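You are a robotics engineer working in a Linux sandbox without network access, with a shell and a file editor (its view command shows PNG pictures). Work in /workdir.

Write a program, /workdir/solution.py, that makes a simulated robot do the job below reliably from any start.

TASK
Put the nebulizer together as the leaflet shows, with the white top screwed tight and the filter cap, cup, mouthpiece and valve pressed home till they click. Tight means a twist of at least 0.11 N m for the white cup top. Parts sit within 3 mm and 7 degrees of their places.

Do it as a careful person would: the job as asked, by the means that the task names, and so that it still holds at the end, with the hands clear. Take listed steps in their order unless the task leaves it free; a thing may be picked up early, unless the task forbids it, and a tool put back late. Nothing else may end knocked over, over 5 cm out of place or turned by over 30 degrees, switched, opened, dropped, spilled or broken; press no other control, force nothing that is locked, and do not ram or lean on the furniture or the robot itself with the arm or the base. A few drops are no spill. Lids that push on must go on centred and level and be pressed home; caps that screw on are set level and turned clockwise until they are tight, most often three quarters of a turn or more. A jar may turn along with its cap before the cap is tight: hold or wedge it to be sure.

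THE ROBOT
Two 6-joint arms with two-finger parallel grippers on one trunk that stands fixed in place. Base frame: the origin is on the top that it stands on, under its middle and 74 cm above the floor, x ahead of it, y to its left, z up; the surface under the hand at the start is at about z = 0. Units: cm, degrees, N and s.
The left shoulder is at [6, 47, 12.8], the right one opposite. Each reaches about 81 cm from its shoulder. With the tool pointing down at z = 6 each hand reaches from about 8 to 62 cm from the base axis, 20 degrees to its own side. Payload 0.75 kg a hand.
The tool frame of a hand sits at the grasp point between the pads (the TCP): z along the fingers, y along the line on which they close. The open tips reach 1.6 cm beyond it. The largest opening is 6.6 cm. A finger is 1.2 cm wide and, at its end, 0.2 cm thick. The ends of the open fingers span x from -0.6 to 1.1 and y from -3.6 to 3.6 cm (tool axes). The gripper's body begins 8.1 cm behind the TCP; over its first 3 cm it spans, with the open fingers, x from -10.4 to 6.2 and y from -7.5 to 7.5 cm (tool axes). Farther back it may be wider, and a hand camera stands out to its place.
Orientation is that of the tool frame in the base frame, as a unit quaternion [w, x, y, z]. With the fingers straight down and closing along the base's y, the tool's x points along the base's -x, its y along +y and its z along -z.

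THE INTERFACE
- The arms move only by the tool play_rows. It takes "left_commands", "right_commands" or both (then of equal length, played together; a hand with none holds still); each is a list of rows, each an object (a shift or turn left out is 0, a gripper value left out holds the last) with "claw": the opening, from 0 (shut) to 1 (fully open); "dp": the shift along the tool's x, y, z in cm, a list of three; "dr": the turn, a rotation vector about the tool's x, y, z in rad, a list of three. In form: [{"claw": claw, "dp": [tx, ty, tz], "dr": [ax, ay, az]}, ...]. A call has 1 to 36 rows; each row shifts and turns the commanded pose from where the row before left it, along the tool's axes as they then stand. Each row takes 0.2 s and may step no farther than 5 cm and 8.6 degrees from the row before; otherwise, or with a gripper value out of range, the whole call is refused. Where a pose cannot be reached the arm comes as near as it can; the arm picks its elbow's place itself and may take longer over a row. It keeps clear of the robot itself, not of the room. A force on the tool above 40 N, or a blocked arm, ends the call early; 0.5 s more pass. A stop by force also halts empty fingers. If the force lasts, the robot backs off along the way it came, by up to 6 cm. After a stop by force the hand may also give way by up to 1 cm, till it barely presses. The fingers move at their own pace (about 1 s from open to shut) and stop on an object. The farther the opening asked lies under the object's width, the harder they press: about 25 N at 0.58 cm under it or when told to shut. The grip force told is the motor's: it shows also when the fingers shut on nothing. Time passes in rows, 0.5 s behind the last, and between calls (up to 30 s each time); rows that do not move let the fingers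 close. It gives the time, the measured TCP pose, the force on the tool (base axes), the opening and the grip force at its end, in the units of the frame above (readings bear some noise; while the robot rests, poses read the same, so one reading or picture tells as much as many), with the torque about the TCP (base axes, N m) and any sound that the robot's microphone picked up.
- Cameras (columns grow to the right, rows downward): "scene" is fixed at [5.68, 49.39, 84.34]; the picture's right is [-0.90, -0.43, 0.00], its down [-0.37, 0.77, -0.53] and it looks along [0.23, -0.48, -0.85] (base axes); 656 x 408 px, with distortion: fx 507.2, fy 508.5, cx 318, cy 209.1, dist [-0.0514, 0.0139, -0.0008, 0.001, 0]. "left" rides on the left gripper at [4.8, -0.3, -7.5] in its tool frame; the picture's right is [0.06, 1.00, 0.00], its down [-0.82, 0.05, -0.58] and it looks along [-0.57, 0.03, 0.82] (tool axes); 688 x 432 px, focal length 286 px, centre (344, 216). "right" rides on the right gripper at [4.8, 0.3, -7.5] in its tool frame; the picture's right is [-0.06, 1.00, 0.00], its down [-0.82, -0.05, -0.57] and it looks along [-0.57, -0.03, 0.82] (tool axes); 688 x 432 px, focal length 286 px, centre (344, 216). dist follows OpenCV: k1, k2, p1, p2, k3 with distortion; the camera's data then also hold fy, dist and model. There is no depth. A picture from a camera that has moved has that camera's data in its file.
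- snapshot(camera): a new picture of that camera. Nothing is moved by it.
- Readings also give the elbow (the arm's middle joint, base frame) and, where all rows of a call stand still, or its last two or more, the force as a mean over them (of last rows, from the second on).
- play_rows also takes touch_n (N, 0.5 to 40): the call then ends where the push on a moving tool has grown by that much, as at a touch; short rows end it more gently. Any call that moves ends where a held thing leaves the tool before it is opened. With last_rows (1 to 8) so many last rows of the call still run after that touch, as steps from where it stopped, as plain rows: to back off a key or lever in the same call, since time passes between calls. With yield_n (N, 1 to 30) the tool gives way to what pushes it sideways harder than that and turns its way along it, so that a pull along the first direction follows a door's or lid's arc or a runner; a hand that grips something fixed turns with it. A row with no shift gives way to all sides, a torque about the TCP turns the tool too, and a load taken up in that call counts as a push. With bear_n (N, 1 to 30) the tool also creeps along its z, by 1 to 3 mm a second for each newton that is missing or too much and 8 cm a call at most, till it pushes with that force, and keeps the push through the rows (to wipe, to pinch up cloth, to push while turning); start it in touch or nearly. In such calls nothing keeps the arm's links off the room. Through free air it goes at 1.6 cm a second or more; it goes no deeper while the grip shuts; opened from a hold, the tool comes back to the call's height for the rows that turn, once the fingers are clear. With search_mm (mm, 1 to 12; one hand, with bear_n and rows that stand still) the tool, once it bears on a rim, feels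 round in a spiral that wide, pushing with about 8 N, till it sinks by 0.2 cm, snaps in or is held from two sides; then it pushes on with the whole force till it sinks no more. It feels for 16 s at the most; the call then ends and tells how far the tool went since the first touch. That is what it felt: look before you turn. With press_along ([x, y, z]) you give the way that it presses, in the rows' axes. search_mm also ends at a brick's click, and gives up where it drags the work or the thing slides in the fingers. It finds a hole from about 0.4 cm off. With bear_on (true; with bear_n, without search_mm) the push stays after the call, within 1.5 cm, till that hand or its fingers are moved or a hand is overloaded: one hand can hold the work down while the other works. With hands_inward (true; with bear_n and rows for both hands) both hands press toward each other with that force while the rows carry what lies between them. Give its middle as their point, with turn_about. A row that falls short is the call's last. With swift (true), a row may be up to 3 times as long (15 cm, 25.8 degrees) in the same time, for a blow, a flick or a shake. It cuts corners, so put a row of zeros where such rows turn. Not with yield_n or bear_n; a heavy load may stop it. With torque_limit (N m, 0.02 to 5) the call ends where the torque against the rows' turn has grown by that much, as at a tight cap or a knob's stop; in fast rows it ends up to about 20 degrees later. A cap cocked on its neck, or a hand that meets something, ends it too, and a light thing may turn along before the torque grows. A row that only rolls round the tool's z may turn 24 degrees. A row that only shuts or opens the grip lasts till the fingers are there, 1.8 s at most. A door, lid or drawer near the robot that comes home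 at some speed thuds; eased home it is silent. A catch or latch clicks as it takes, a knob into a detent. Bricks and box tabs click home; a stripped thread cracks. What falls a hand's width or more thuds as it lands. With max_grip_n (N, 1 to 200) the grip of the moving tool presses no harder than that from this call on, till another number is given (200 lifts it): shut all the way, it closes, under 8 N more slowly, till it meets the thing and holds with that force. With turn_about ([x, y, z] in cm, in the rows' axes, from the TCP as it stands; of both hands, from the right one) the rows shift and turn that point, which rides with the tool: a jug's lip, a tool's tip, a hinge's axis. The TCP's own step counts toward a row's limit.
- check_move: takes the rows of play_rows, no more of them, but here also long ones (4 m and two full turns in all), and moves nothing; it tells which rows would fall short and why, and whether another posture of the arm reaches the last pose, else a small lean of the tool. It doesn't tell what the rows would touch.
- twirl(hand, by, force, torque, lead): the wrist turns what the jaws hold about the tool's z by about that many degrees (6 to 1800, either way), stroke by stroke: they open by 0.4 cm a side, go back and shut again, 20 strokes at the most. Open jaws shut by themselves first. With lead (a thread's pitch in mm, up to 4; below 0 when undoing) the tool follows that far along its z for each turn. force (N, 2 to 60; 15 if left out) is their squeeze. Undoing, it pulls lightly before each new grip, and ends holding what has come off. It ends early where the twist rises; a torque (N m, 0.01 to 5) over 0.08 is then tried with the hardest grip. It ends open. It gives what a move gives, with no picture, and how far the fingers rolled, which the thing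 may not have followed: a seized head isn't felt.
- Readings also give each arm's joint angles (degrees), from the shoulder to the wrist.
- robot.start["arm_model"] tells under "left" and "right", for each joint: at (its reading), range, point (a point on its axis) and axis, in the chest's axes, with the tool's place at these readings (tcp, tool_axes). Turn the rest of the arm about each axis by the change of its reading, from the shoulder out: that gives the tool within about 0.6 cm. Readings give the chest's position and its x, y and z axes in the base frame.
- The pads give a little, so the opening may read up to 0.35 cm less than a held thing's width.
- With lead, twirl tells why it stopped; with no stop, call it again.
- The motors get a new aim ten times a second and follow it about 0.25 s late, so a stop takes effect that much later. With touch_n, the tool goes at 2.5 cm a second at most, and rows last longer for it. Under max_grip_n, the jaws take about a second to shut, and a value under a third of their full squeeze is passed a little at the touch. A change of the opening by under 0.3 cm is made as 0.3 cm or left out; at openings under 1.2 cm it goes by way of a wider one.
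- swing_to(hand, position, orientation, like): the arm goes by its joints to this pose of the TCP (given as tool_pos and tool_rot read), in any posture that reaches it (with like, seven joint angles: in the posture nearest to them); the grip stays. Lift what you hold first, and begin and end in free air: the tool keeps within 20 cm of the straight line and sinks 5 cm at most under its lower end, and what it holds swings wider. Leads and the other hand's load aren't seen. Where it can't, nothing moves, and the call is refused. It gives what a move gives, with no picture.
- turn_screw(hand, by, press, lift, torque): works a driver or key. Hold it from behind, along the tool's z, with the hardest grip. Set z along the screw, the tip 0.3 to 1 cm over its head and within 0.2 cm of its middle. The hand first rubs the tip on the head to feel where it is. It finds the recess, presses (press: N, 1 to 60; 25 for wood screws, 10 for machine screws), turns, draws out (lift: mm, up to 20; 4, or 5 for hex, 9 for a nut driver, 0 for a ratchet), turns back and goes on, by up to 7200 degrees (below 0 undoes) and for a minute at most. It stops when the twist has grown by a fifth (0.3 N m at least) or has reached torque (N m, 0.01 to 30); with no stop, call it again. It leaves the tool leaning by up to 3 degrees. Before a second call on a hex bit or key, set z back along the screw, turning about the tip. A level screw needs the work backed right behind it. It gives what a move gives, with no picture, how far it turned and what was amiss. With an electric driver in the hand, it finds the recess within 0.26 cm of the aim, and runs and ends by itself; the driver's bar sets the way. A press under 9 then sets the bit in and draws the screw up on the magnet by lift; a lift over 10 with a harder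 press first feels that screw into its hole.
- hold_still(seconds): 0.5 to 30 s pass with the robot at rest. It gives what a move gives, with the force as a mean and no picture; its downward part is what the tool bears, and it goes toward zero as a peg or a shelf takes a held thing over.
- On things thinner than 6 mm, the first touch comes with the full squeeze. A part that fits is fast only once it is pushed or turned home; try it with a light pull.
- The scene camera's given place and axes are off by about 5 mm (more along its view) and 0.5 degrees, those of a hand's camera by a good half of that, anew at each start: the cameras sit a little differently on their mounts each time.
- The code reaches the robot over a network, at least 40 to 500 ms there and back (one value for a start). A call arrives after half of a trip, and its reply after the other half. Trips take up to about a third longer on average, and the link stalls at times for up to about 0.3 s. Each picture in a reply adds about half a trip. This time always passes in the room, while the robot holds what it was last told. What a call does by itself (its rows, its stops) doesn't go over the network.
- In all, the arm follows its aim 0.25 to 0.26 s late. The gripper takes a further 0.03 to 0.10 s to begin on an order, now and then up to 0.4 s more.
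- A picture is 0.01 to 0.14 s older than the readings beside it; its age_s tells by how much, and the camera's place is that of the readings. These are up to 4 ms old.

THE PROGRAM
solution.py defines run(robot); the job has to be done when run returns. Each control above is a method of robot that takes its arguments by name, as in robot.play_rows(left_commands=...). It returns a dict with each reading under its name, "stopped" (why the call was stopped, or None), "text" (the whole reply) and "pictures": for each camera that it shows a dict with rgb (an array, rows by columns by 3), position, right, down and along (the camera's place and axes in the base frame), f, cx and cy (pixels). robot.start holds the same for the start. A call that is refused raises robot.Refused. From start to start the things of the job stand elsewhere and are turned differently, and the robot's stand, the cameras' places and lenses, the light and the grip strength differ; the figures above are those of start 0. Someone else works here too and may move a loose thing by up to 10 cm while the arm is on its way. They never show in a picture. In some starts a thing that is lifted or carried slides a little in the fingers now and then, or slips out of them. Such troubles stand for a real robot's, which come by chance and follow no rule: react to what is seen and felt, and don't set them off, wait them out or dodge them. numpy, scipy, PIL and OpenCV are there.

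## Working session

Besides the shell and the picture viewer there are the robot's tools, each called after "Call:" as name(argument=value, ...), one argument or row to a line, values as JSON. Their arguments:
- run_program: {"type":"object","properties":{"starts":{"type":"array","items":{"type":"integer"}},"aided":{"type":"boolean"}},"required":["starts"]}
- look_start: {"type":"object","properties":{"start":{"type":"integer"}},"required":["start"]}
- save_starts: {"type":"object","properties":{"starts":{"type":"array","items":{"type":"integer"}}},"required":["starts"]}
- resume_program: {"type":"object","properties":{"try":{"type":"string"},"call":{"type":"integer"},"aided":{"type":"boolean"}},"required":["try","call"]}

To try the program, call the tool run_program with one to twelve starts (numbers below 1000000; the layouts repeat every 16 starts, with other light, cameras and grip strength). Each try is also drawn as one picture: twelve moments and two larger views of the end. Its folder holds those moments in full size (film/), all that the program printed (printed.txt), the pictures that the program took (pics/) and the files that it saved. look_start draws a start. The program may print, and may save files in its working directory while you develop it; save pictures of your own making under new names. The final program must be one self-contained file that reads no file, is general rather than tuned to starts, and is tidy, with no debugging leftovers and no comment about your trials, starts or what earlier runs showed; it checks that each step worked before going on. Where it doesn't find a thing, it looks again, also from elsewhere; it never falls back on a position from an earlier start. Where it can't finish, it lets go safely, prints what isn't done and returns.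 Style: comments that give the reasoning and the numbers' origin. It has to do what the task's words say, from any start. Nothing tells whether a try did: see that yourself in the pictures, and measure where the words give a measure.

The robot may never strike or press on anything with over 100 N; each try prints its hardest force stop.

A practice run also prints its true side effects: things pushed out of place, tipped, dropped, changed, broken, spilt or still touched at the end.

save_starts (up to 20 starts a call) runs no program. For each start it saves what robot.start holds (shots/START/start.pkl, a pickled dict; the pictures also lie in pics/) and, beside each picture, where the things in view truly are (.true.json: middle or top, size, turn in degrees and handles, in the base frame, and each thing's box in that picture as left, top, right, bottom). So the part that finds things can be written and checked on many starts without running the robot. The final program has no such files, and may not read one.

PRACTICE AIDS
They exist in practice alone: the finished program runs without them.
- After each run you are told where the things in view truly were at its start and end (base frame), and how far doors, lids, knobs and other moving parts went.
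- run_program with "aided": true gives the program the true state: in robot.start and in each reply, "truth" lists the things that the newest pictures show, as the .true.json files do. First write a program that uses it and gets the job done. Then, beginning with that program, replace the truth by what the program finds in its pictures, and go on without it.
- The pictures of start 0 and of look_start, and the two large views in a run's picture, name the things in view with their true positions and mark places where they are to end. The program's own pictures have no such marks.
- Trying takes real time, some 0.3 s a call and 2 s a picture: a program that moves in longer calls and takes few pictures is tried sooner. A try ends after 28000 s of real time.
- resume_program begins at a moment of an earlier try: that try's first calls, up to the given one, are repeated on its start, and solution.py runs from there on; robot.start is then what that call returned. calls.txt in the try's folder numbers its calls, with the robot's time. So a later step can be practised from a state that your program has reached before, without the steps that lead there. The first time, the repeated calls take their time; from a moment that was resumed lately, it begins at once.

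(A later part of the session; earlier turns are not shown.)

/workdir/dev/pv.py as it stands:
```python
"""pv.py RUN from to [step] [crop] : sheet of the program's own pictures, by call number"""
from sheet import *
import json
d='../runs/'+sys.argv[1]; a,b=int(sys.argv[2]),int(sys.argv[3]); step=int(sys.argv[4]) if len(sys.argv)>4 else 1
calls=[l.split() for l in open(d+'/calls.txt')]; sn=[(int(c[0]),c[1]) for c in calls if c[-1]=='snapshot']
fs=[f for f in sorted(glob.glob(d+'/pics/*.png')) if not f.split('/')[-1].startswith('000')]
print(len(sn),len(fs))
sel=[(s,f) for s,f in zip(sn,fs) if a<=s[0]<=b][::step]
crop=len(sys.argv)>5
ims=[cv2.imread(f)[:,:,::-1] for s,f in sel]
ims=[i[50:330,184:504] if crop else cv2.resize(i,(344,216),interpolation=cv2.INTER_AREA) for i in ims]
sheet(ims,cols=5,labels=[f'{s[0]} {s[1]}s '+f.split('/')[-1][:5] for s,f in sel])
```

Call:
run_program(
  starts=[232,233,234,235,236,237,238,239,240,241,242,243],
)

```text
start 232: the program ran to its end; ended at 805 s after 522 calls; force stops 0; side effects: none; picture: runs/040_start232/film.png
truly, at the start (base frame, cm): nebulizer compressor middle [39.6, 2.4, 4.6], turned -173.0 degrees; air filter middle [28.4, 29.3, 1.4], turned -73.0 degrees; green baffle middle [27.9, -13.7, 2.9], turned -80.0 degrees; blue filter cap middle [30.5, 22.6, 1.6], turned -73.0 degrees; nebulizer cup middle [36.1, 27.9, 3.3], turned -73.0 degrees; white cup top middle [35.3, -12.6, 2.1], turned -80.0 degrees; clear mouthpiece middle [35.8, -20.4, 2.7], turned -80.0 degrees; orange valve middle [28.5, -21.2, 1.3], turned -80.0 degrees; gray peg tray middle [32.5, -16.9, 1.0], turned -80.0 degrees; small gray tray middle [32.8, 26.9, 0.6], turned -73.0 degrees; nebulizer leaflet middle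 [62.2, 4.3, 13.3], turned -88.0 degrees
truly, at the end (base frame, cm): nebulizer compressor middle [38.3, 2.9, 4.6], turned -177.0 degrees; green baffle middle [34.8, 2.8, 12.3], turned -51.0 degrees; blue filter cap middle [42.8, 3.1, 9.0], turned -122.0 degrees; nebulizer cup middle [34.8, 2.8, 10.7], turned -90.0 degrees; white cup top middle [34.8, 2.8, 14.2], turned -78.0 degrees; clear mouthpiece middle [34.8, 4.2, 16.2], turned -180.0 degrees; orange valve middle [34.8, 2.7, 18.7], turned -18.0 degrees; blue pajama top middle [33.7, 56.9, 3.0], its own corners (two of the hem, then the upper outer ends) [[36.2, 57.9, 1.2], [33.9, 58.7, 0.1], [27.5, 65.5, 0.1], [36.7, 47.0, 1.6]], the middle of its top edge [28.7, 54.9, 0.2], 22% lying open; small gray tray middle [32.8, 26.9, 0.6], turned -73.0 degrees; gray peg tray middle [32.4, -17.0, 1.0], turned -80.0 degrees
The nebulizer is put together.

start 233: the program ran to its end; ended at 919 s after 532 calls; force stops 0; side effects: none; picture: runs/040_start233/film.png
truly, at the start (base frame, cm): nebulizer compressor middle [38.3, 9.2, 4.6], turned -80.0 degrees; air filter middle [30.1, 34.9, 1.4], turned -80.0 degrees; green baffle middle [29.6, -11.2, 2.9], turned -76.0 degrees; blue filter cap middle [31.3, 28.0, 1.6], turned -80.0 degrees; nebulizer cup middle [37.6, 32.7, 3.3], turned -80.0 degrees; white cup top middle [37.0, -9.6, 2.1], turned -76.0 degrees; clear mouthpiece middle [38.0, -17.3, 2.7], turned -76.0 degrees; orange valve middle [30.8, -18.6, 1.3], turned -76.0 degrees; gray peg tray middle [34.5, -14.1, 1.0], turned -76.0 degrees; small gray tray middle [34.1, 32.1, 0.6], turned -80.0 degrees; nebulizer leaflet middle [61.1, 17.7, 13.3], turned -95.0 degrees
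truly, at the end (base frame, cm): nebulizer compressor middle [37.1, 9.4, 4.6], turned -88.0 degrees; green baffle middle [37.3, 5.9, 12.3], turned -72.0 degrees; blue filter cap middle [36.9, 13.9, 9.0], turned -128.0 degrees; nebulizer cup middle [37.3, 5.9, 10.7], turned -90.0 degrees; white cup top middle [37.3, 5.9, 14.2], turned -33.0 degrees; clear mouthpiece middle [35.9, 5.8, 16.1], turned -88.0 degrees; orange valve middle [37.3, 5.9, 18.6], turned -14.0 degrees; blue pajama top middle [33.7, 61.9, 3.0], its own corners (two of the hem, then the upper outer ends) [[36.2, 62.9, 1.2], [33.9, 63.7, 0.1], [27.5, 70.5, 0.1], [36.7, 52.0, 1.6]], the middle of its top edge [28.6, 59.9, 0.2], 22% lying open; small gray tray middle [34.1, 32.1, 0.6], turned -80.0 degrees; gray peg tray middle [34.4, -14.2, 1.0], turned -76.0 degrees
The nebulizer is put together.

start 234: the program ran to its end; ended at 1406 s after 659 calls; force stops 0; side effects: none; picture: runs/040_start234/film.png
truly, at the start (base frame, cm): nebulizer compressor middle [32.4, 4.8, 4.6], turned -8.0 degrees; air filter middle [27.1, 28.8, 1.4], turned -87.0 degrees; green baffle middle [27.5, -15.2, 2.9], turned -110.0 degrees; blue filter cap middle [27.5, 21.8, 1.6], turned -87.0 degrees; nebulizer cup middle [34.3, 25.6, 3.3], turned -87.0 degrees; white cup top middle [34.5, -18.0, 2.1], turned -110.0 degrees; clear mouthpiece middle [31.0, -25.0, 2.7], turned -110.0 degrees; orange valve middle [24.3, -22.1, 1.3], turned -110.0 degrees; small gray tray middle [30.8, 25.4, 0.6], turned -87.0 degrees; gray peg tray middle [29.9, -20.3, 1.0], turned -110.0 degrees; nebulizer leaflet middle [55.3, -5.2, 13.3], turned -93.0 degrees
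truly, at the end (base frame, cm): nebulizer compressor middle [32.3, 5.1, 4.6], turned -11.0 degrees; green baffle middle [35.8, 4.5, 12.3], turned -70.0 degrees; blue filter cap middle [27.9, 6.0, 9.0], turned -132.0 degrees; nebulizer cup middle [35.8, 4.5, 10.7], turned -103.0 degrees; white cup top middle [35.8, 4.5, 14.2], turned -32.0 degrees; clear mouthpiece middle [35.6, 3.1, 16.1], turned -8.0 degrees; orange valve middle [35.8, 4.4, 18.6], turned -177.0 degrees; blue pajama top middle [28.7, 56.9, 3.0], its own corners (two of the hem, then the upper outer ends) [[31.2, 57.9, 1.2], [28.9, 58.7, 0.1], [22.5, 65.5, 0.1], [31.7, 47.0, 1.6]], the middle of its top edge [23.6, 54.9, 0.2], 22% lying open; small gray tray middle [30.8, 25.4, 0.6], turned -87.0 degrees; gray peg tray middle [29.9, -20.4, 1.0], turned -110.0 degrees
The nebulizer is put together.

start 235: the program ran to its end; ended at 779 s after 508 calls; force stops 0; side effects: none; picture: runs/040_start235/film.png
truly, at the start (base frame, cm): nebulizer compressor middle [27.5, 3.4, 4.6], turned -18.0 degrees; air filter middle [23.4, 32.2, 1.4], turned -101.0 degrees; green baffle middle [22.0, -18.3, 2.9], turned -82.0 degrees; blue filter cap middle [22.1, 25.3, 1.6], turned -101.0 degrees; nebulizer cup middle [29.6, 27.4, 3.3], turned -101.0 degrees; white cup top middle [29.5, -17.5, 2.1], turned -82.0 degrees; clear mouthpiece middle [29.6, -25.3, 2.7], turned -82.0 degrees; orange valve middle [22.4, -25.8, 1.3], turned -82.0 degrees; gray peg tray middle [26.5, -21.7, 1.0], turned -82.0 degrees; nebulizer leaflet middle [53.2, -3.7, 13.3], turned -89.0 degrees; small gray tray middle [26.2, 28.1, 0.6], turned -101.0 degrees
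truly, at the end (base frame, cm): nebulizer compressor middle [27.4, 3.0, 4.6], turned -21.0 degrees; blue filter cap middle [23.2, 4.6, 9.0], turned -153.0 degrees; nebulizer cup middle [30.6, 1.7, 10.7], turned 157.0 degrees; white cup top middle [30.6, 1.7, 14.2], turned -110.0 degrees; clear mouthpiece middle [30.2, 0.4, 16.2], turned -19.0 degrees; orange valve middle [30.6, 1.7, 18.6], turned -70.0 degrees; blue pajama top middle [28.7, 56.9, 3.0], its own corners (two of the hem, then the upper outer ends) [[31.2, 57.9, 1.2], [28.9, 58.7, 0.1], [22.5, 65.5, 0.1], [31.7, 47.0, 1.6]], the middle of its top edge [23.7, 54.9, 0.2], 22% lying open; small gray tray middle [26.2, 28.1, 0.6], turned -101.0 degrees; gray peg tray middle [26.5, -21.8, 1.0], turned -82.0 degrees
The nebulizer is put together.

start 236: the program ran to its end; ended at 943 s after 564 calls; force stops 0; side effects: none; picture: runs/040_start236/film.png
truly, at the start (base frame, cm): nebulizer compressor middle [35.0, -1.2, 4.6], turned 30.0 degrees; air filter middle [30.0, 27.8, 1.4], turned -114.0 degrees; green baffle middle [28.8, -18.9, 2.9], turned -89.0 degrees; blue filter cap middle [27.2, 21.4, 1.6], turned -114.0 degrees; nebulizer cup middle [35.0, 21.8, 3.3], turned -114.0 degrees; white cup top middle [36.3, -19.1, 2.1], turned -89.0 degrees; clear mouthpiece middle [35.5, -26.8, 2.7], turned -89.0 degrees; orange valve middle [28.2, -26.4, 1.3], turned -89.0 degrees; gray peg tray middle [32.9, -22.8, 1.0], turned -89.0 degrees; small gray tray middle [31.8, 23.2, 0.6], turned -114.0 degrees; nebulizer leaflet middle [60.2, 5.1, 13.3], turned -89.0 degrees
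truly, at the end (base frame, cm): nebulizer compressor middle [34.5, -0.5, 4.6], turned 32.0 degrees; green baffle middle [37.4, 1.3, 12.3], turned -46.0 degrees; blue filter cap middle [30.6, -2.9, 9.0], turned -162.0 degrees; white cup top middle [37.4, 1.3, 14.2], turned -99.0 degrees; clear mouthpiece middle [38.2, 0.1, 16.1], turned 30.0 degrees; orange valve middle [37.4, 1.3, 18.6], turned -29.0 degrees; blue pajama top middle [33.7, 51.9, 3.0], its own corners (two of the hem, then the upper outer ends) [[36.2, 52.9, 1.2], [33.9, 53.7, 0.1], [27.5, 60.5, 0.1], [36.7, 42.0, 1.6]], the middle of its top edge [28.7, 49.9, 0.2], 22% lying open; gray peg tray middle [32.8, -22.9, 1.0], turned -89.0 degrees; small gray tray middle [31.8, 23.2, 0.6], turned -114.0 degrees
The nebulizer is put together.

start 237: the program ran to its end; ended at 771 s after 518 calls; force stops 1, the hardest at 40 N; side effects: none; picture: runs/040_start237/film.png
truly, at the start (base frame, cm): nebulizer compressor middle [37.0, 2.5, 4.6], turned 168.0 degrees; air filter middle [31.5, 32.5, 1.4], turned -102.0 degrees; green baffle middle [28.9, -17.5, 2.9], turned -77.0 degrees; blue filter cap middle [30.0, 25.6, 1.6], turned -102.0 degrees; nebulizer cup middle [37.6, 27.6, 3.3], turned -102.0 degrees; white cup top middle [36.3, -16.1, 2.1], turned -77.0 degrees; clear mouthpiece middle [37.1, -23.8, 2.7], turned -77.0 degrees; orange valve middle [29.9, -24.9, 1.3], turned -77.0 degrees; gray peg tray middle [33.7, -20.5, 1.0], turned -77.0 degrees; small gray tray middle [34.1, 28.3, 0.6], turned -102.0 degrees; nebulizer leaflet middle [60.9, 0.6, 13.3], turned -93.0 degrees
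truly, at the end (base frame, cm): nebulizer compressor middle [36.0, 3.1, 4.6], turned 165.0 degrees; blue filter cap middle [40.3, 2.0, 9.0], turned -158.0 degrees; white cup top middle [32.6, 4.0, 14.2], turned -30.0 degrees; clear mouthpiece middle [33.0, 5.4, 16.1], turned 163.0 degrees; orange valve middle [32.6, 4.1, 18.6], turned -13.0 degrees; blue pajama top middle [33.7, 56.9, 3.0], its own corners (two of the hem, then the upper outer ends) [[36.2, 57.9, 1.2], [33.9, 58.7, 0.1], [27.5, 65.5, 0.1], [36.7, 47.0, 1.6]], the middle of its top edge [28.7, 54.9, 0.2], 22% lying open; small gray tray middle [34.1, 28.3, 0.6], turned -102.0 degrees; gray peg tray middle [33.6, -20.4, 1.0], turned -77.0 degrees
The nebulizer is put together.

start 238: the program ran to its end; ended at 885 s after 530 calls; force stops 0; side effects: none; picture: runs/040_start238/film.png
truly, at the start (base frame, cm): nebulizer compressor middle [38.9, 7.0, 4.6], turned 148.0 degrees; air filter middle [27.6, 33.0, 1.4], turned -95.0 degrees; green baffle middle [28.3, -14.1, 2.9], turned -85.0 degrees; blue filter cap middle [27.0, 26.0, 1.6], turned -95.0 degrees; nebulizer cup middle [34.3, 28.9, 3.3], turned -95.0 degrees; white cup top middle [35.8, -13.8, 2.1], turned -85.0 degrees; clear mouthpiece middle [35.5, -21.5, 2.7], turned -85.0 degrees; orange valve middle [28.2, -21.6, 1.3], turned -85.0 degrees; gray peg tray middle [32.6, -17.8, 1.0], turned -85.0 degrees; small gray tray middle [30.8, 29.2, 0.6], turned -95.0 degrees; nebulizer leaflet middle [60.9, 12.8, 13.3], turned -89.0 degrees
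truly, at the end (base frame, cm): nebulizer compressor middle [37.9, 7.3, 4.6], turned 147.0 degrees; blue filter cap middle [41.6, 4.9, 9.0], turned -156.0 degrees; white cup top middle [34.9, 9.2, 14.2], turned -28.0 degrees; clear mouthpiece middle [35.8, 10.3, 16.1], turned 142.0 degrees; orange valve middle [34.9, 9.2, 18.6], turned -11.0 degrees; blue pajama top middle [33.7, 61.9, 3.0], its own corners (two of the hem, then the upper outer ends) [[36.2, 62.9, 1.2], [33.9, 63.7, 0.1], [27.5, 70.5, 0.1], [36.7, 52.0, 1.6]], the middle of its top edge [28.6, 59.9, 0.2], 22% lying open; small gray tray middle [30.8, 29.2, 0.6], turned -95.0 degrees; gray peg tray middle [32.5, -17.8, 1.0], turned -86.0 degrees
The nebulizer is put together.

start 239: the program ran to its end; ended at 917 s after 519 calls; force stops 0; side effects: none; picture: runs/040_start239/film.png
truly, at the start (base frame, cm): nebulizer compressor middle [40.0, -6.3, 4.6], turned -104.0 degrees; air filter middle [29.2, 21.2, 1.4], turned -78.0 degrees; green baffle middle [32.7, -27.6, 2.9], turned -111.0 degrees; blue filter cap middle [30.5, 14.3, 1.6], turned -78.0 degrees; nebulizer cup middle [36.7, 19.1, 3.3], turned -78.0 degrees; white cup top middle [39.6, -30.7, 2.1], turned -111.0 degrees; clear mouthpiece middle [35.9, -37.5, 2.7], turned -111.0 degrees; orange valve middle [29.3, -34.4, 1.3], turned -111.0 degrees; small gray tray middle [33.3, 18.4, 0.6], turned -78.0 degrees; gray peg tray middle [35.0, -32.8, 1.0], turned -111.0 degrees; nebulizer leaflet middle [61.2, -8.2, 13.3], turned -86.0 degrees
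truly, at the end (base frame, cm): nebulizer compressor middle [39.5, -6.5, 4.6], turned -107.0 degrees; green baffle middle [38.4, -9.9, 12.3], turned -41.0 degrees; blue filter cap middle [40.8, -2.2, 9.0], turned -132.0 degrees; nebulizer cup middle [38.4, -9.8, 10.7], turned -20.0 degrees; white cup top middle [38.4, -9.8, 14.2], turned -46.0 degrees; clear mouthpiece middle [37.0, -9.4, 16.2], turned -107.0 degrees; orange valve middle [29.3, -34.4, 1.3], turned -112.0 degrees; blue pajama top middle [33.7, 46.9, 3.0], its own corners (two of the hem, then the upper outer ends) [[36.2, 47.9, 1.2], [33.9, 48.7, 0.1], [27.5, 55.5, 0.1], [36.7, 37.0, 1.6]], the middle of its top edge [28.6, 44.9, 0.2], 22% lying open; gray peg tray middle [34.9, -32.8, 1.0], turned -112.0 degrees; small gray tray middle [33.3, 18.4, 0.6], turned -78.0 degrees
Stopped, because the mouthpiece does not sit right. Not fitted: mouthpiece, valve.

start 240: the program ran to its end; ended at 775 s after 494 calls; force stops 0; side effects: none; picture: runs/040_start240/film.png
truly, at the start (base frame, cm): nebulizer compressor middle [30.8, 6.6, 4.6], turned -15.0 degrees; air filter middle [29.4, 35.2, 1.4], turned -66.0 degrees; green baffle middle [28.4, -11.4, 2.9], turned -86.0 degrees; blue filter cap middle [32.2, 28.8, 1.6], turned -66.0 degrees; nebulizer cup middle [37.2, 34.8, 3.3], turned -66.0 degrees; white cup top middle [35.9, -11.2, 2.1], turned -86.0 degrees; clear mouthpiece middle [35.5, -18.9, 2.7], turned -86.0 degrees; orange valve middle [28.2, -19.0, 1.3], turned -86.0 degrees; small gray tray middle [34.0, 33.4, 0.6], turned -66.0 degrees; gray peg tray middle [32.7, -15.1, 1.0], turned -86.0 degrees; nebulizer leaflet middle [60.1, 11.2, 13.3], turned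 -82.0 degrees
truly, at the end (base frame, cm): nebulizer compressor middle [30.8, 7.1, 4.6], turned -13.0 degrees; blue filter cap middle [26.4, 8.1, 9.0], turned -129.0 degrees; white cup top middle [34.2, 6.3, 14.2], turned -15.0 degrees; clear mouthpiece middle [33.9, 4.9, 16.2], turned -13.0 degrees; orange valve middle [34.1, 6.3, 18.7], turned -57.0 degrees; blue pajama top middle [33.7, 61.9, 3.0], its own corners (two of the hem, then the upper outer ends) [[36.2, 62.9, 1.2], [33.9, 63.7, 0.1], [27.5, 70.5, 0.1], [36.7, 52.0, 1.6]], the middle of its top edge [28.6, 59.9, 0.2], 22% lying open; small gray tray middle [34.0, 33.4, 0.6], turned -66.0 degrees; gray peg tray middle [32.7, -15.1, 1.0], turned -86.0 degrees
The nebulizer is put together.

start 241: the program ran to its end; ended at 876 s after 543 calls; force stops 0; side effects: none; picture: runs/040_start241/film.png
truly, at the start (base frame, cm): nebulizer compressor middle [32.7, 7.8, 4.6], turned 77.0 degrees; air filter middle [28.2, 34.0, 1.4], turned -93.0 degrees; green baffle middle [33.4, -13.4, 2.9], turned -98.0 degrees; blue filter cap middle [27.9, 27.0, 1.6], turned -93.0 degrees; nebulizer cup middle [35.0, 30.1, 3.3], turned -93.0 degrees; white cup top middle [40.7, -14.8, 2.1], turned -98.0 degrees; clear mouthpiece middle [38.7, -22.3, 2.7], turned -98.0 degrees; orange valve middle [31.6, -20.7, 1.3], turned -98.0 degrees; gray peg tray middle [36.7, -18.0, 1.0], turned -98.0 degrees; nebulizer leaflet middle [57.9, 17.6, 13.3], turned -94.0 degrees; small gray tray middle [31.5, 30.3, 0.6], turned -93.0 degrees
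truly, at the end (base frame, cm): nebulizer compressor middle [32.3, 7.8, 4.6], turned 77.0 degrees; blue filter cap middle [31.2, 3.4, 9.0], turned -148.0 degrees; nebulizer cup middle [33.1, 11.2, 10.7], turned -105.0 degrees; white cup top middle [33.1, 11.2, 14.2], turned -33.0 degrees; clear mouthpiece middle [34.4, 10.8, 16.2], turned 76.0 degrees; orange valve middle [33.1, 11.2, 18.6], turned -13.0 degrees; blue pajama top middle [33.7, 61.9, 3.0], its own corners (two of the hem, then the upper outer ends) [[36.2, 62.9, 1.2], [33.9, 63.7, 0.1], [27.5, 70.5, 0.1], [36.7, 52.0, 1.6]], the middle of its top edge [28.6, 59.9, 0.2], 22% lying open; small gray tray middle [31.5, 30.3, 0.6], turned -93.0 degrees; gray peg tray middle [36.7, -18.0, 1.0], turned -99.0 degrees
The nebulizer is put together.

start 242: the program ran to its end; ended at 773 s after 511 calls; force stops 0; side effects: none; picture: runs/040_start242/film.png
truly, at the start (base frame, cm): nebulizer compressor middle [36.2, -7.9, 4.6], turned 104.0 degrees; air filter middle [28.7, 18.7, 1.4], turned -96.0 degrees; green baffle middle [29.5, -26.5, 2.9], turned -91.0 degrees; blue filter cap middle [27.9, 11.7, 1.6], turned -96.0 degrees; nebulizer cup middle [35.3, 14.5, 3.3], turned -96.0 degrees; white cup top middle [37.0, -26.8, 2.1], turned -91.0 degrees; clear mouthpiece middle [36.0, -34.5, 2.7], turned -91.0 degrees; orange valve middle [28.7, -34.0, 1.3], turned -91.0 degrees; gray peg tray middle [33.5, -30.5, 1.0], turned -91.0 degrees; small gray tray middle [31.8, 14.8, 0.6], turned -96.0 degrees; nebulizer leaflet middle [60.7, -9.8, 13.3], turned -92.0 degrees
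truly, at the end (base frame, cm): nebulizer compressor middle [34.9, -8.5, 4.6], turned 109.0 degrees; blue filter cap middle [36.4, -12.7, 9.0], turned -106.0 degrees; nebulizer cup middle [33.7, -5.2, 10.7], turned -72.0 degrees; white cup top middle [33.7, -5.2, 14.2], turned -108.0 degrees; clear mouthpiece middle [35.1, -4.7, 16.1], turned 108.0 degrees; orange valve middle [33.7, -5.2, 18.6], turned -51.0 degrees; blue pajama top middle [33.7, 46.9, 3.0], its own corners (two of the hem, then the upper outer ends) [[36.2, 47.9, 1.2], [33.9, 48.7, 0.1], [27.5, 55.5, 0.1], [36.7, 37.0, 1.6]], the middle of its top edge [28.6, 44.9, 0.2], 22% lying open; gray peg tray middle [33.4, -30.5, 1.0], turned -91.0 degrees; small gray tray middle [31.8, 14.8, 0.6], turned -96.0 degrees
The nebulizer is put together.

start 243: the program ran to its end; ended at 675 s after 482 calls; force stops 0; side effects: none; picture: runs/040_start243/film.png
truly, at the start (base frame, cm): nebulizer compressor middle [34.4, 2.5, 4.6], turned -73.0 degrees; air filter middle [31.0, 30.8, 1.4], turned -107.0 degrees; green baffle middle [28.8, -14.0, 2.9], turned -90.0 degrees; blue filter cap middle [28.9, 24.1, 1.6], turned -107.0 degrees; nebulizer cup middle [36.6, 25.4, 3.3], turned -107.0 degrees; white cup top middle [36.3, -14.3, 2.1], turned -90.0 degrees; clear mouthpiece middle [35.4, -22.0, 2.7], turned -90.0 degrees; orange valve middle [28.2, -21.5, 1.3], turned -90.0 degrees; gray peg tray middle [32.9, -18.0, 1.0], turned -90.0 degrees; small gray tray middle [33.3, 26.4, 0.6], turned -107.0 degrees; nebulizer leaflet middle [58.4, 9.2, 13.3], turned -94.0 degrees
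truly, at the end (base frame, cm): nebulizer compressor middle [34.0, 1.6, 4.6], turned -78.0 degrees; green baffle middle [34.7, -1.8, 12.3], turned -98.0 degrees; blue filter cap middle [33.1, 6.0, 9.0], turned -145.0 degrees; nebulizer cup middle [34.7, -1.8, 10.7], turned -170.0 degrees; white cup top middle [34.7, -1.8, 14.2], turned -143.0 degrees; clear mouthpiece middle [33.3, -2.2, 16.1], turned -76.0 degrees; orange valve middle [34.7, -1.9, 18.6], turned -38.0 degrees; blue pajama top middle [33.7, 56.9, 3.0], its own corners (two of the hem, then the upper outer ends) [[36.2, 57.9, 1.2], [33.9, 58.7, 0.1], [27.5, 65.5, 0.1], [36.7, 47.0, 1.6]], the middle of its top edge [28.6, 54.9, 0.2], 22% lying open; small gray tray middle [33.3, 26.4, 0.6], turned -107.0 degrees; gray peg tray middle [32.7, -18.0, 1.0], turned -90.0 degrees
The nebulizer is put together.
```

```bash
cd /workdir; cat dev/own.py; cat dev/lib.py; ls runs/040_start239; tail -70 runs/040_start239/calls.txt | tr '\n' ';'; cat runs/040_start239/pics/$(ls runs/040_start239/pics | grep json | tail -1)
```

```text
"""offline access to a final-build run's own pictures"""
from lib import *
import json
def own(run):
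    d='/workdir/runs/'+run
    calls=[l.split() for l in open(d+'/calls.txt')]; sn=[int(c[0]) for c in calls if c[-1]=='snapshot']
    fs=sorted((f for f in glob.glob(d+'/pics/*.png') if not f.split('/')[-1].startswith('000')),key=lambda f:int(f.split('/')[-1].split('_')[0]))
    assert len(sn)==len(fs)
    return dict(zip(sn,fs))
def pic(f):
    p=json.load(open(f[:-4]+'.json')); p['rgb']=cv2.imread(f)[:,:,::-1].copy(); return p
def fresh(start):
    class R: pass
    R.start=pickle.load(open(f'/workdir/shots/{start}/start.pkl','rb'))
    R.snapshot=staticmethod(lambda camera: {'pictures':{camera:R.p}})
    return Job(R)
def see(job,f,width=6.6):
    arm=job.arms[f.endswith('right.png')]; arm.width=width; job.world.robot.p=pic(f)
    return arm,job.world.view(arm)
def job_like(start,i):
    run=f'028_start{start}'; L=pickle.load(open(f'/workdir/runs/{run}/log.pkl','rb')); K=kept(run); i=max(j for j in K if j<=i)
    for j in (0,i):
        for p in L[j][2]['pictures'].values(): p['rgb']=cv2.imdecode(p['jpg'],1)
    job,_=job_at(run,i,L,K); R=job.world.robot
    R.snapshot=staticmethod(lambda camera: {'pictures':{camera:R.p}})
    for arm in job.arms: job.world.renew(job.world.slots[arm],Arm.ERRORS*0.05)
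    job.fitted=list(K[i]['fitted'])
    return job
def look(job,f,width=6.6):
    arm=job.arms[f.endswith('right.png')]; arm.width=width; job.world.robot.p=pic(f)
    return arm,job.look(arm)
def crop(v,B,hiding=(),r=70,zoom=2,at=(0,-0.8,2.4)):
    c=v.project(carry(B.pose,at)); c=np.clip(c,(r,r),(688-r,432-r))
    return draw(v,[B],hiding,zoom,(c[0]-r,c[1]-r,c[0]+r,c[1]+r))
import sys, glob, pickle, os
sys.path.insert(0,'/workdir/dev')
from sheet import *
QUIET=[]
def log(*a): QUIET or print(*a)
def keep(*a): pass
def report(*a): pass
for f in sorted(glob.glob('/workdir/src/[0-8]*.py')): exec(compile(open(f).read(),f,'exec'))
np.set_printoptions(precision=2, suppress=True, linewidth=200)
NAMES={'nebulizer leaflet':'leaflet','nebulizer compressor':'compressor','air filter':'filter','green baffle':'baffle','blue filter cap':'cap','nebulizer cup':'cup','white cup top':'top','clear mouthpiece':'mouthpiece','orange valve':'valve','gray peg tray':'trayR','small gray tray':'trayL'}
def builder(n): return globals()[n.rstrip('LR')+'_shape']
def true_pose(t):
    n=NAMES[t['name']]; P=shift(*t['centre'][:2],t['foot_top_z'][0])@turn('z',t['yaw'])
    if n=='mouthpiece': P=P@shift(0,1.45,0)
    return P
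def campose(p):
    T=np.eye(4); T[:3,:3]=Rotation.from_matrix(np.array([p['right'],p['down'],p['along']]).T).as_matrix(); T[:3,3]=p['position']; return T
def darkmask(v):
    d=(cv2.GaussianBlur(v.rgb,(0,0),1).max(2)<0.42*np.percentile(v.rgb[:150].max(2),60)).astype(np.uint8)
    d[:135]=0
    n,lab,st,_=cv2.connectedComponentsWithStats(cv2.morphologyEx(d,cv2.MORPH_OPEN,np.ones((5,5))))
    m=np.isin(lab,[i for i in range(1,n) if st[i,4]>5000]).astype(np.uint8)
    v.free[cv2.dilate(m,np.ones((13,13)))>0]=0
def draw(v,bodies,hiding=(),zoom=2,box=None):
    im=cv2.resize(v.rgb,None,fx=zoom,fy=zoom,interpolation=cv2.INTER_CUBIC)
    for b in bodies:
        _,px,out,_,looks=v.edges_of(b,[*bodies,*hiding]); d,w=v.match(px,out,looks,2)
        for p,dd,ww in zip(px,d,w):
            c=(0,255,0) if ww>0 and abs(dd)<0.6 else (255,255,0) if ww>0 and abs(dd)<1.2 else (255,0,0)
            cv2.circle(im,tuple(np.round((p+0.5)*zoom-0.5).astype(int).tolist()),1,c,-1)
    if box: im=im[int(box[1]*zoom):int(box[3]*zoom),int(box[0]*zoom):int(box[2]*zoom)]
    return im
def coarse(v,bodies,rng=24):
    E=[v.edges_of(b,bodies) for b in bodies]; px=np.concatenate([e[1] for e in E])[::2]; out=np.concatenate([e[2] for e in E])[::2]; lk=np.concatenate([e[4] for e in E])[::2]
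    ch=cv2.GaussianBlur(v.channels,(0,0),2.5); g=np.stack(np.meshgrid(np.arange(-rng,rng+1,2),np.arange(-rng,rng+1,2)),-1).reshape(-1,2)
    P=px[:,None]+g; r=np.arange(len(px))
    f=(sample(ch,P-2*out[:,None])-sample(ch,P+2*out[:,None]))[r,:,lk[:,0]]*lk[:,1:]*sample(v.free,P)
    d=g[np.tanh(f/20).sum(0).argmax()]
    v.pose=v.pose@turn('y',-np.degrees(d[0]/v.focal)*0.9)@turn('x',np.degrees(d[1]/v.focal)*0.9)

def truth_of(st):
    import json
    T={}
    for f in glob.glob(f'/workdir/shots/{st}/pics/*.true.json'):
        d=json.load(open(f)); d=d if isinstance(d,list) else d.get('things',d)
        for t in d:
            if t['name'] in NAMES: T[NAMES[t['name']]]=true_pose(t)
    return T
def load(run):
    L=pickle.load(open(f'/workdir/runs/{run}/log.pkl','rb'))
    for i,(n,kw,r,tag) in enumerate(L):
        for c,p in r.get('pictures',{}).items():
            if 'jpg' in p: p['rgb']=cv2.imdecode(p['jpg'],1)
    return L
def scene_of(L,K,i):
    k=K[i]; v=View(L[i][2]['pictures'][k['side']],k['pose']); v.hide_fingers(k['tool'],k['width'])
    SH={**FURNITURE,**{n:p.shape for n,p in PARTS.items()}}
    for n in k.get('fitted',()): SH['compressor']=SH['compressor'].joined(PARTS[n].shape,PARTS[n].seat)
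    for n,p in k['things'].items():
        if tilt_of(p)>25: SH[n]=fallen_shape(n)
    if 'fitted' not in k and len(k['things'])>=3 and i>22:
        for n,p in PARTS.items():
            if n in k['things'] or (k['load'] and k['load'][0]==n): break
            SH['compressor']=SH['compressor'].joined(p.shape,p.seat)
    B={n:Body(SH[n],p) for n,p in k['things'].items()}
    if k['load']:
        n,p=k['load']; B[n]=Body(squeezed_filter_shape(k['width'],p[1,:3]) if n=='filter' else SH[n],k['tool']@p)
    return v,B
def kept(run): return pickle.load(open(f'/workdir/runs/{run}/kept.pkl','rb'))
def job_at(run,i,L=None,K=None):
    L=L or load(run); K=K or kept(run); i=max(j for j in K if j<=i)
    class R: start=L[0][2]
    job=Job(R); v,B=scene_of(L,K,i)
    for n in K[i]['things']: job.world.put(n,B[n],(.05,.05,.05,.2,.2,.2))
    job.furniture['compressor']=B['compressor'].shape
    for arm in job.arms:
        j=max((j for j in K if j<=i and K[j]['side']==arm.side),default=None)
        if j: arm.errors=K[j]['errors'].copy(); arm.joints=arm.joints_for(K[j]['tool']); arm.width=K[j]['width']
        arm.fence=job.things.get('leaflet')
    return job,v
calls.txt
film
film.png
pics
printed.txt
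solution.py
450 774.3 s snapshot;451 778.1 s play_rows;452 778.4 s snapshot;453 780.3 s play_rows;454 781.5 s play_rows;455 785.0 s play_rows;456 785.2 s snapshot;457 790.2 s play_rows;458 790.5 s snapshot;459 794.3 s play_rows;460 794.6 s snapshot;461 796.5 s play_rows;462 797.7 s play_rows;463 801.2 s play_rows;464 801.5 s snapshot;465 806.6 s play_rows;466 806.8 s snapshot;467 810.6 s play_rows;468 810.9 s snapshot;469 812.8 s play_rows;470 814.0 s play_rows;471 817.5 s play_rows;472 817.8 s snapshot;473 822.8 s play_rows;474 823.1 s snapshot;475 826.9 s play_rows;476 827.1 s snapshot;477 829.0 s play_rows;478 830.2 s play_rows;479 833.7 s play_rows;480 834.0 s snapshot;481 839.1 s play_rows;482 839.3 s snapshot;483 843.1 s play_rows;484 843.4 s snapshot;485 845.3 s play_rows;486 846.5 s play_rows;487 850.1 s play_rows;488 850.3 s snapshot;489 855.4 s play_rows;490 855.7 s snapshot;491 859.5 s play_rows;492 859.8 s snapshot;493 861.6 s play_rows;494 862.8 s play_rows;495 866.3 s play_rows;496 866.6 s snapshot;497 871.7 s play_rows;498 872.0 s snapshot;499 875.7 s play_rows;500 876.0 s snapshot;501 877.9 s play_rows;502 879.1 s play_rows;503 882.7 s play_rows;504 883.0 s snapshot;505 888.0 s play_rows;506 888.3 s snapshot;507 892.1 s play_rows;508 892.4 s snapshot;509 894.3 s play_rows;510 895.5 s play_rows;511 899.0 s play_rows;512 899.2 s snapshot;513 904.3 s play_rows;514 904.5 s snapshot;515 908.4 s play_rows;516 908.6 s snapshot;517 910.5 s play_rows;518 911.7 s play_rows;519 917.2 s play_rows;{"position": [32.12, -16.78, 30.18], "right": [-0.6927, 0.7209, 0.0235], "down": [0.4976, 0.4542, 0.739], "along": [0.522, 0.5236, -0.6734], "f": 285.6, "cx": 344.0, "cy": 216.0, "age_s": 0.043}
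```

```bash
cd /workdir; cat dev/rec.py; grep -n "#DEV" src/*.py | cut -c1-200
```

```text
import pickle, traceback
np.set_printoptions(precision=2, suppress=True, linewidth=200)
LOG = []
class Rec:
    def __init__(s, robot):
        s.robot = robot; s.start = robot.start; s.Refused = robot.Refused; LOG.append(('start', {}, robot.start, '')); s.tag = ''
    def __getattr__(s, n):
        def f(**kw):
            r = getattr(s.robot, n)(**kw); LOG.append((n, kw, r, s.tag))
            extra = [l for l in r.get('text', '').split('\n') if l and not l.startswith(('left_', 'right_', 'chest', 'clock', 'left joints', 'right joints', 'stops so far'))]
            if extra and n != 'snapshot': log('     #', n, extra)
            return r
        return f
def dump():
    out = []
    for n, kw, r, tag in LOG:
        r = dict(r)
        r['pictures'] = {c: {**{k: v for k, v in p.items() if k != 'rgb'}, 'jpg': cv2.imencode('.jpg', p['rgb'], [cv2.IMWRITE_JPEG_QUALITY, 97, cv2.IMWRITE_JPEG_SAMPLING_FACTOR, cv2.IMWRITE_JPEG_SAMPLING_FACTOR_444])[1]} for c, p in r.get('pictures', {}).items()}
        out.append((n, kw, r, tag))
    pickle.dump(out, open('log.pkl', 'wb')); pickle.dump(KEPT, open('kept.pkl', 'wb'))
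OUT = open('log.txt', 'w')
def log(*a): print(f'[{len(LOG) - 1}]', *a, file=OUT, flush=True)
KEPT = {}
def keep(job, arm, view):
    KEPT[max(i for i, e in enumerate(LOG) if e[0] == 'snapshot')] = dict(side=arm.side, pose=view.pose.copy(), tool=arm.tool, width=arm.width, things={n: b.pose.copy() for n, b in job.things.items()}, fitted=list(job.fitted), load=arm.load and (arm.load.name, arm.load.pose.copy()), errors=arm.errors.copy())
TRUE_NAMES = {'nebulizer leaflet': 'leaflet', 'nebulizer compressor': 'compressor', 'air filter': 'filter', 'green baffle': 'baffle', 'blue filter cap': 'cap', 'nebulizer cup': 'cup', 'white cup top': 'top', 'clear mouthpiece': 'mouthpiece', 'orange valve': 'valve', 'gray peg tray': 'right tray', 'small gray tray': 'left tray'}
def report(job, name):
    P = job.things[name].pose; t = None
    for e in LOG:
        for x in e[2].get('truth') or []:
            if TRUE_NAMES.get(x['name']) == name: t = x
    log('   EST', name, P[:3, 3], 'yaw %.1f tilt %.1f' % (heading(P[:, 0]), tilt_of(P)), '' if t is None else f"TRUE {t['centre']} yaw {t.get('yaw')} tilt {t.get('tilt')} z {t.get('foot_top_z')}")
main = globals().get('run')
def run(robot):
    try: main(Rec(robot))
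    except Exception: log(traceback.format_exc()); print(traceback.format_exc()[-300:])
    finally: dump()

src/40_vision.py:69:        self.index = np.flatnonzero(seen)  #DEV
src/50_arm.py:264:            log('   push', carry(self.tool, PINCH) - start, round(force, 1), self.reply.get(self.side + '_mean force'), self.width)  #DEV
src/60_world.py:153:            log('   nudged?', name, round(share, 2), round(again, 2))  #DEV
src/60_world.py:180:                    getattr(self, 'cands', []).append((fits[-1][0], share, found, whole, surprise, nudged(start, _[2])))  #DEV
src/60_world.py:186:        log('   search', name, sorted((round(f[0]) for f in fits), reverse=True)[:4], fits and (start[:3, 3], round(tilt_of(start))))  #DEV
src/80_job.py:84:        log('   look', arm.side, ' '.join(f'{k[:5]}={v:.2f}' for k, v in view.shares.items())); keep(self, arm, view)  #DEV
src/80_job.py:137:        log('-- find', name, around)  #DEV
src/80_job.py:154:                        report(self, name)  #DEV
src/80_job.py:246:                log('   wide track', gain, round(share, 2), round(other[0], 2), step_between(load.pose, other[1]))  #DEV
src/80_job.py:250:        log('   track', round(share, 2), step_between(load.pose, pose), 'w', arm.width, arm.reply[arm.side + '_gripper_force'])  #DEV
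src/80_job.py:253:        keep(self, arm, view)  #DEV
src/80_job.py:293:                log('   miss', step_between(above(height), arm.tool))  #DEV
src/80_job.py:294:        report(self, name)  #DEV
src/80_job.py:296:        log('   shut', arm.width, arm.reply[arm.side + '_gripper_force'])  #DEV
src/80_job.py:323:        log('set down', load.name, arm.side, 180 - round(tilt_of(pose @ inverse(load.pose))), round(tilt_of(pose)), pose[:3, 3])  #DEV
src/80_job.py:337:        log('stand up', name, arm.side, round(tilt_of(self.things[name].pose)), 180 - round(tilt_of(self.things[name].pose @ grasp)), round(tilt_of(_)))  #DEV
src/80_job.py:357:        report(self, name)  #DEV
src/80_job.py:377:        log('   plan', round(_, 2), arm.side, round(180 - tilt_of(grasp)), round(tilt_of(body.pose)))  #DEV
src/80_job.py:415:            log('   miss', step_between(above(part.entry + height), arm.tool))  #DEV
src/80_job.py:417:        log('   lined', step_between(above(part.entry + height), arm.tool))  #DEV
src/80_job.py:420:            log('   in', round(height, 2), step_between(above(height), arm.tool), arm.reply[arm.side + '_force'])  #DEV
src/80_job.py:430:        log('   rest', step_between(above(0), arm.tool))  #DEV
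src/80_job.py:440:            log('   pushed', step_between(above(0), arm.tool))  #DEV
src/80_job.py:445:                log('   twist', step_between(above(0), arm.tool))  #DEV
src/80_job.py:453:        report(self, name)  #DEV
src/80_job.py:471:        log('press', name, arm.side, pitch)  #DEV
src/80_job.py:485:            log('   miss', step_between(above(depth + height), arm.tool))  #DEV
src/80_job.py:488:        log('   on', step_between(above(0), arm.tool))  #DEV
src/80_job.py:494:        report(self, name)  #DEV
src/80_job.py:507:        log('screw', arm.side, pitch)  #DEV
src/80_job.py:520:            log('   miss', step_between(at(swing, 0), arm.tool))  #DEV
src/80_job.py:529:                log('   turn', angle, '%.3f %.3f' % (self.twists[-1], self.gain(1)), step_between(at(angle, 0), arm.tool), arm.width, arm.reply[arm.side + '_gripper_force'])  #DEV
src/80_job.py:535:            report(self, 'top')  #DEV
src/80_job.py:553:        log('   off', name, off[:3, 3], round(tilt_of(off), 1), round(heading(off[:, 0]), 1))  #DEV
src/80_job.py:610:                report(self, name)  #DEV
src/80_job.py:630:        for name in self.things: report(self, name)  #DEV
src/80_job.py:634:                log('== fit', name, _)  #DEV
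src/80_job.py:638:                    print(name, 'TROUBLE', trouble); log('TROUBLE', trouble)  #DEV
```

```bash
cd /workdir/dev; python3 pv.py 040_start239 355 425 1
```

```text
159 159
```

View /tmp/a.png

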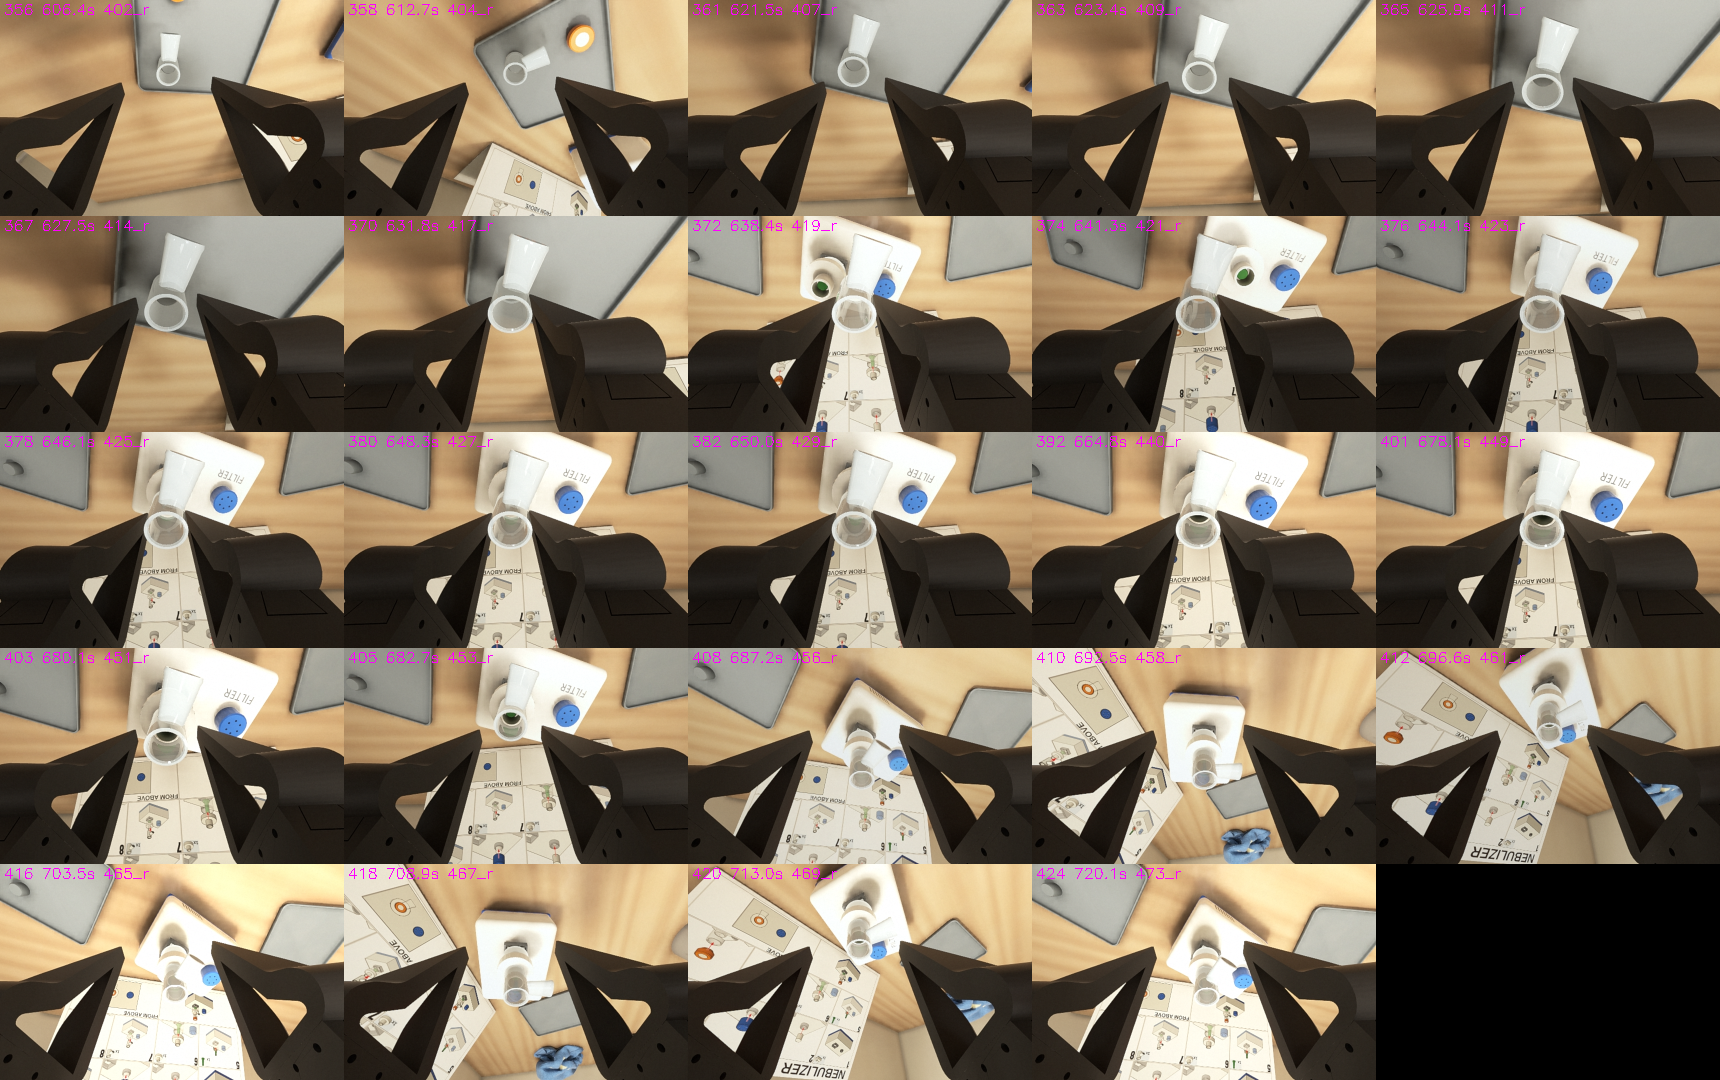

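Call:
save_starts(
  starts=[239,237,234],
)

```text
shots/239: start.pkl, pics/000_scene.true.json, pics/000_right.true.json, pics/000_left.true.json
shots/237: start.pkl, pics/000_scene.true.json, pics/000_right.true.json, pics/000_left.true.json
shots/234: start.pkl, pics/000_scene.true.json, pics/000_right.true.json, pics/000_left.true.json
```

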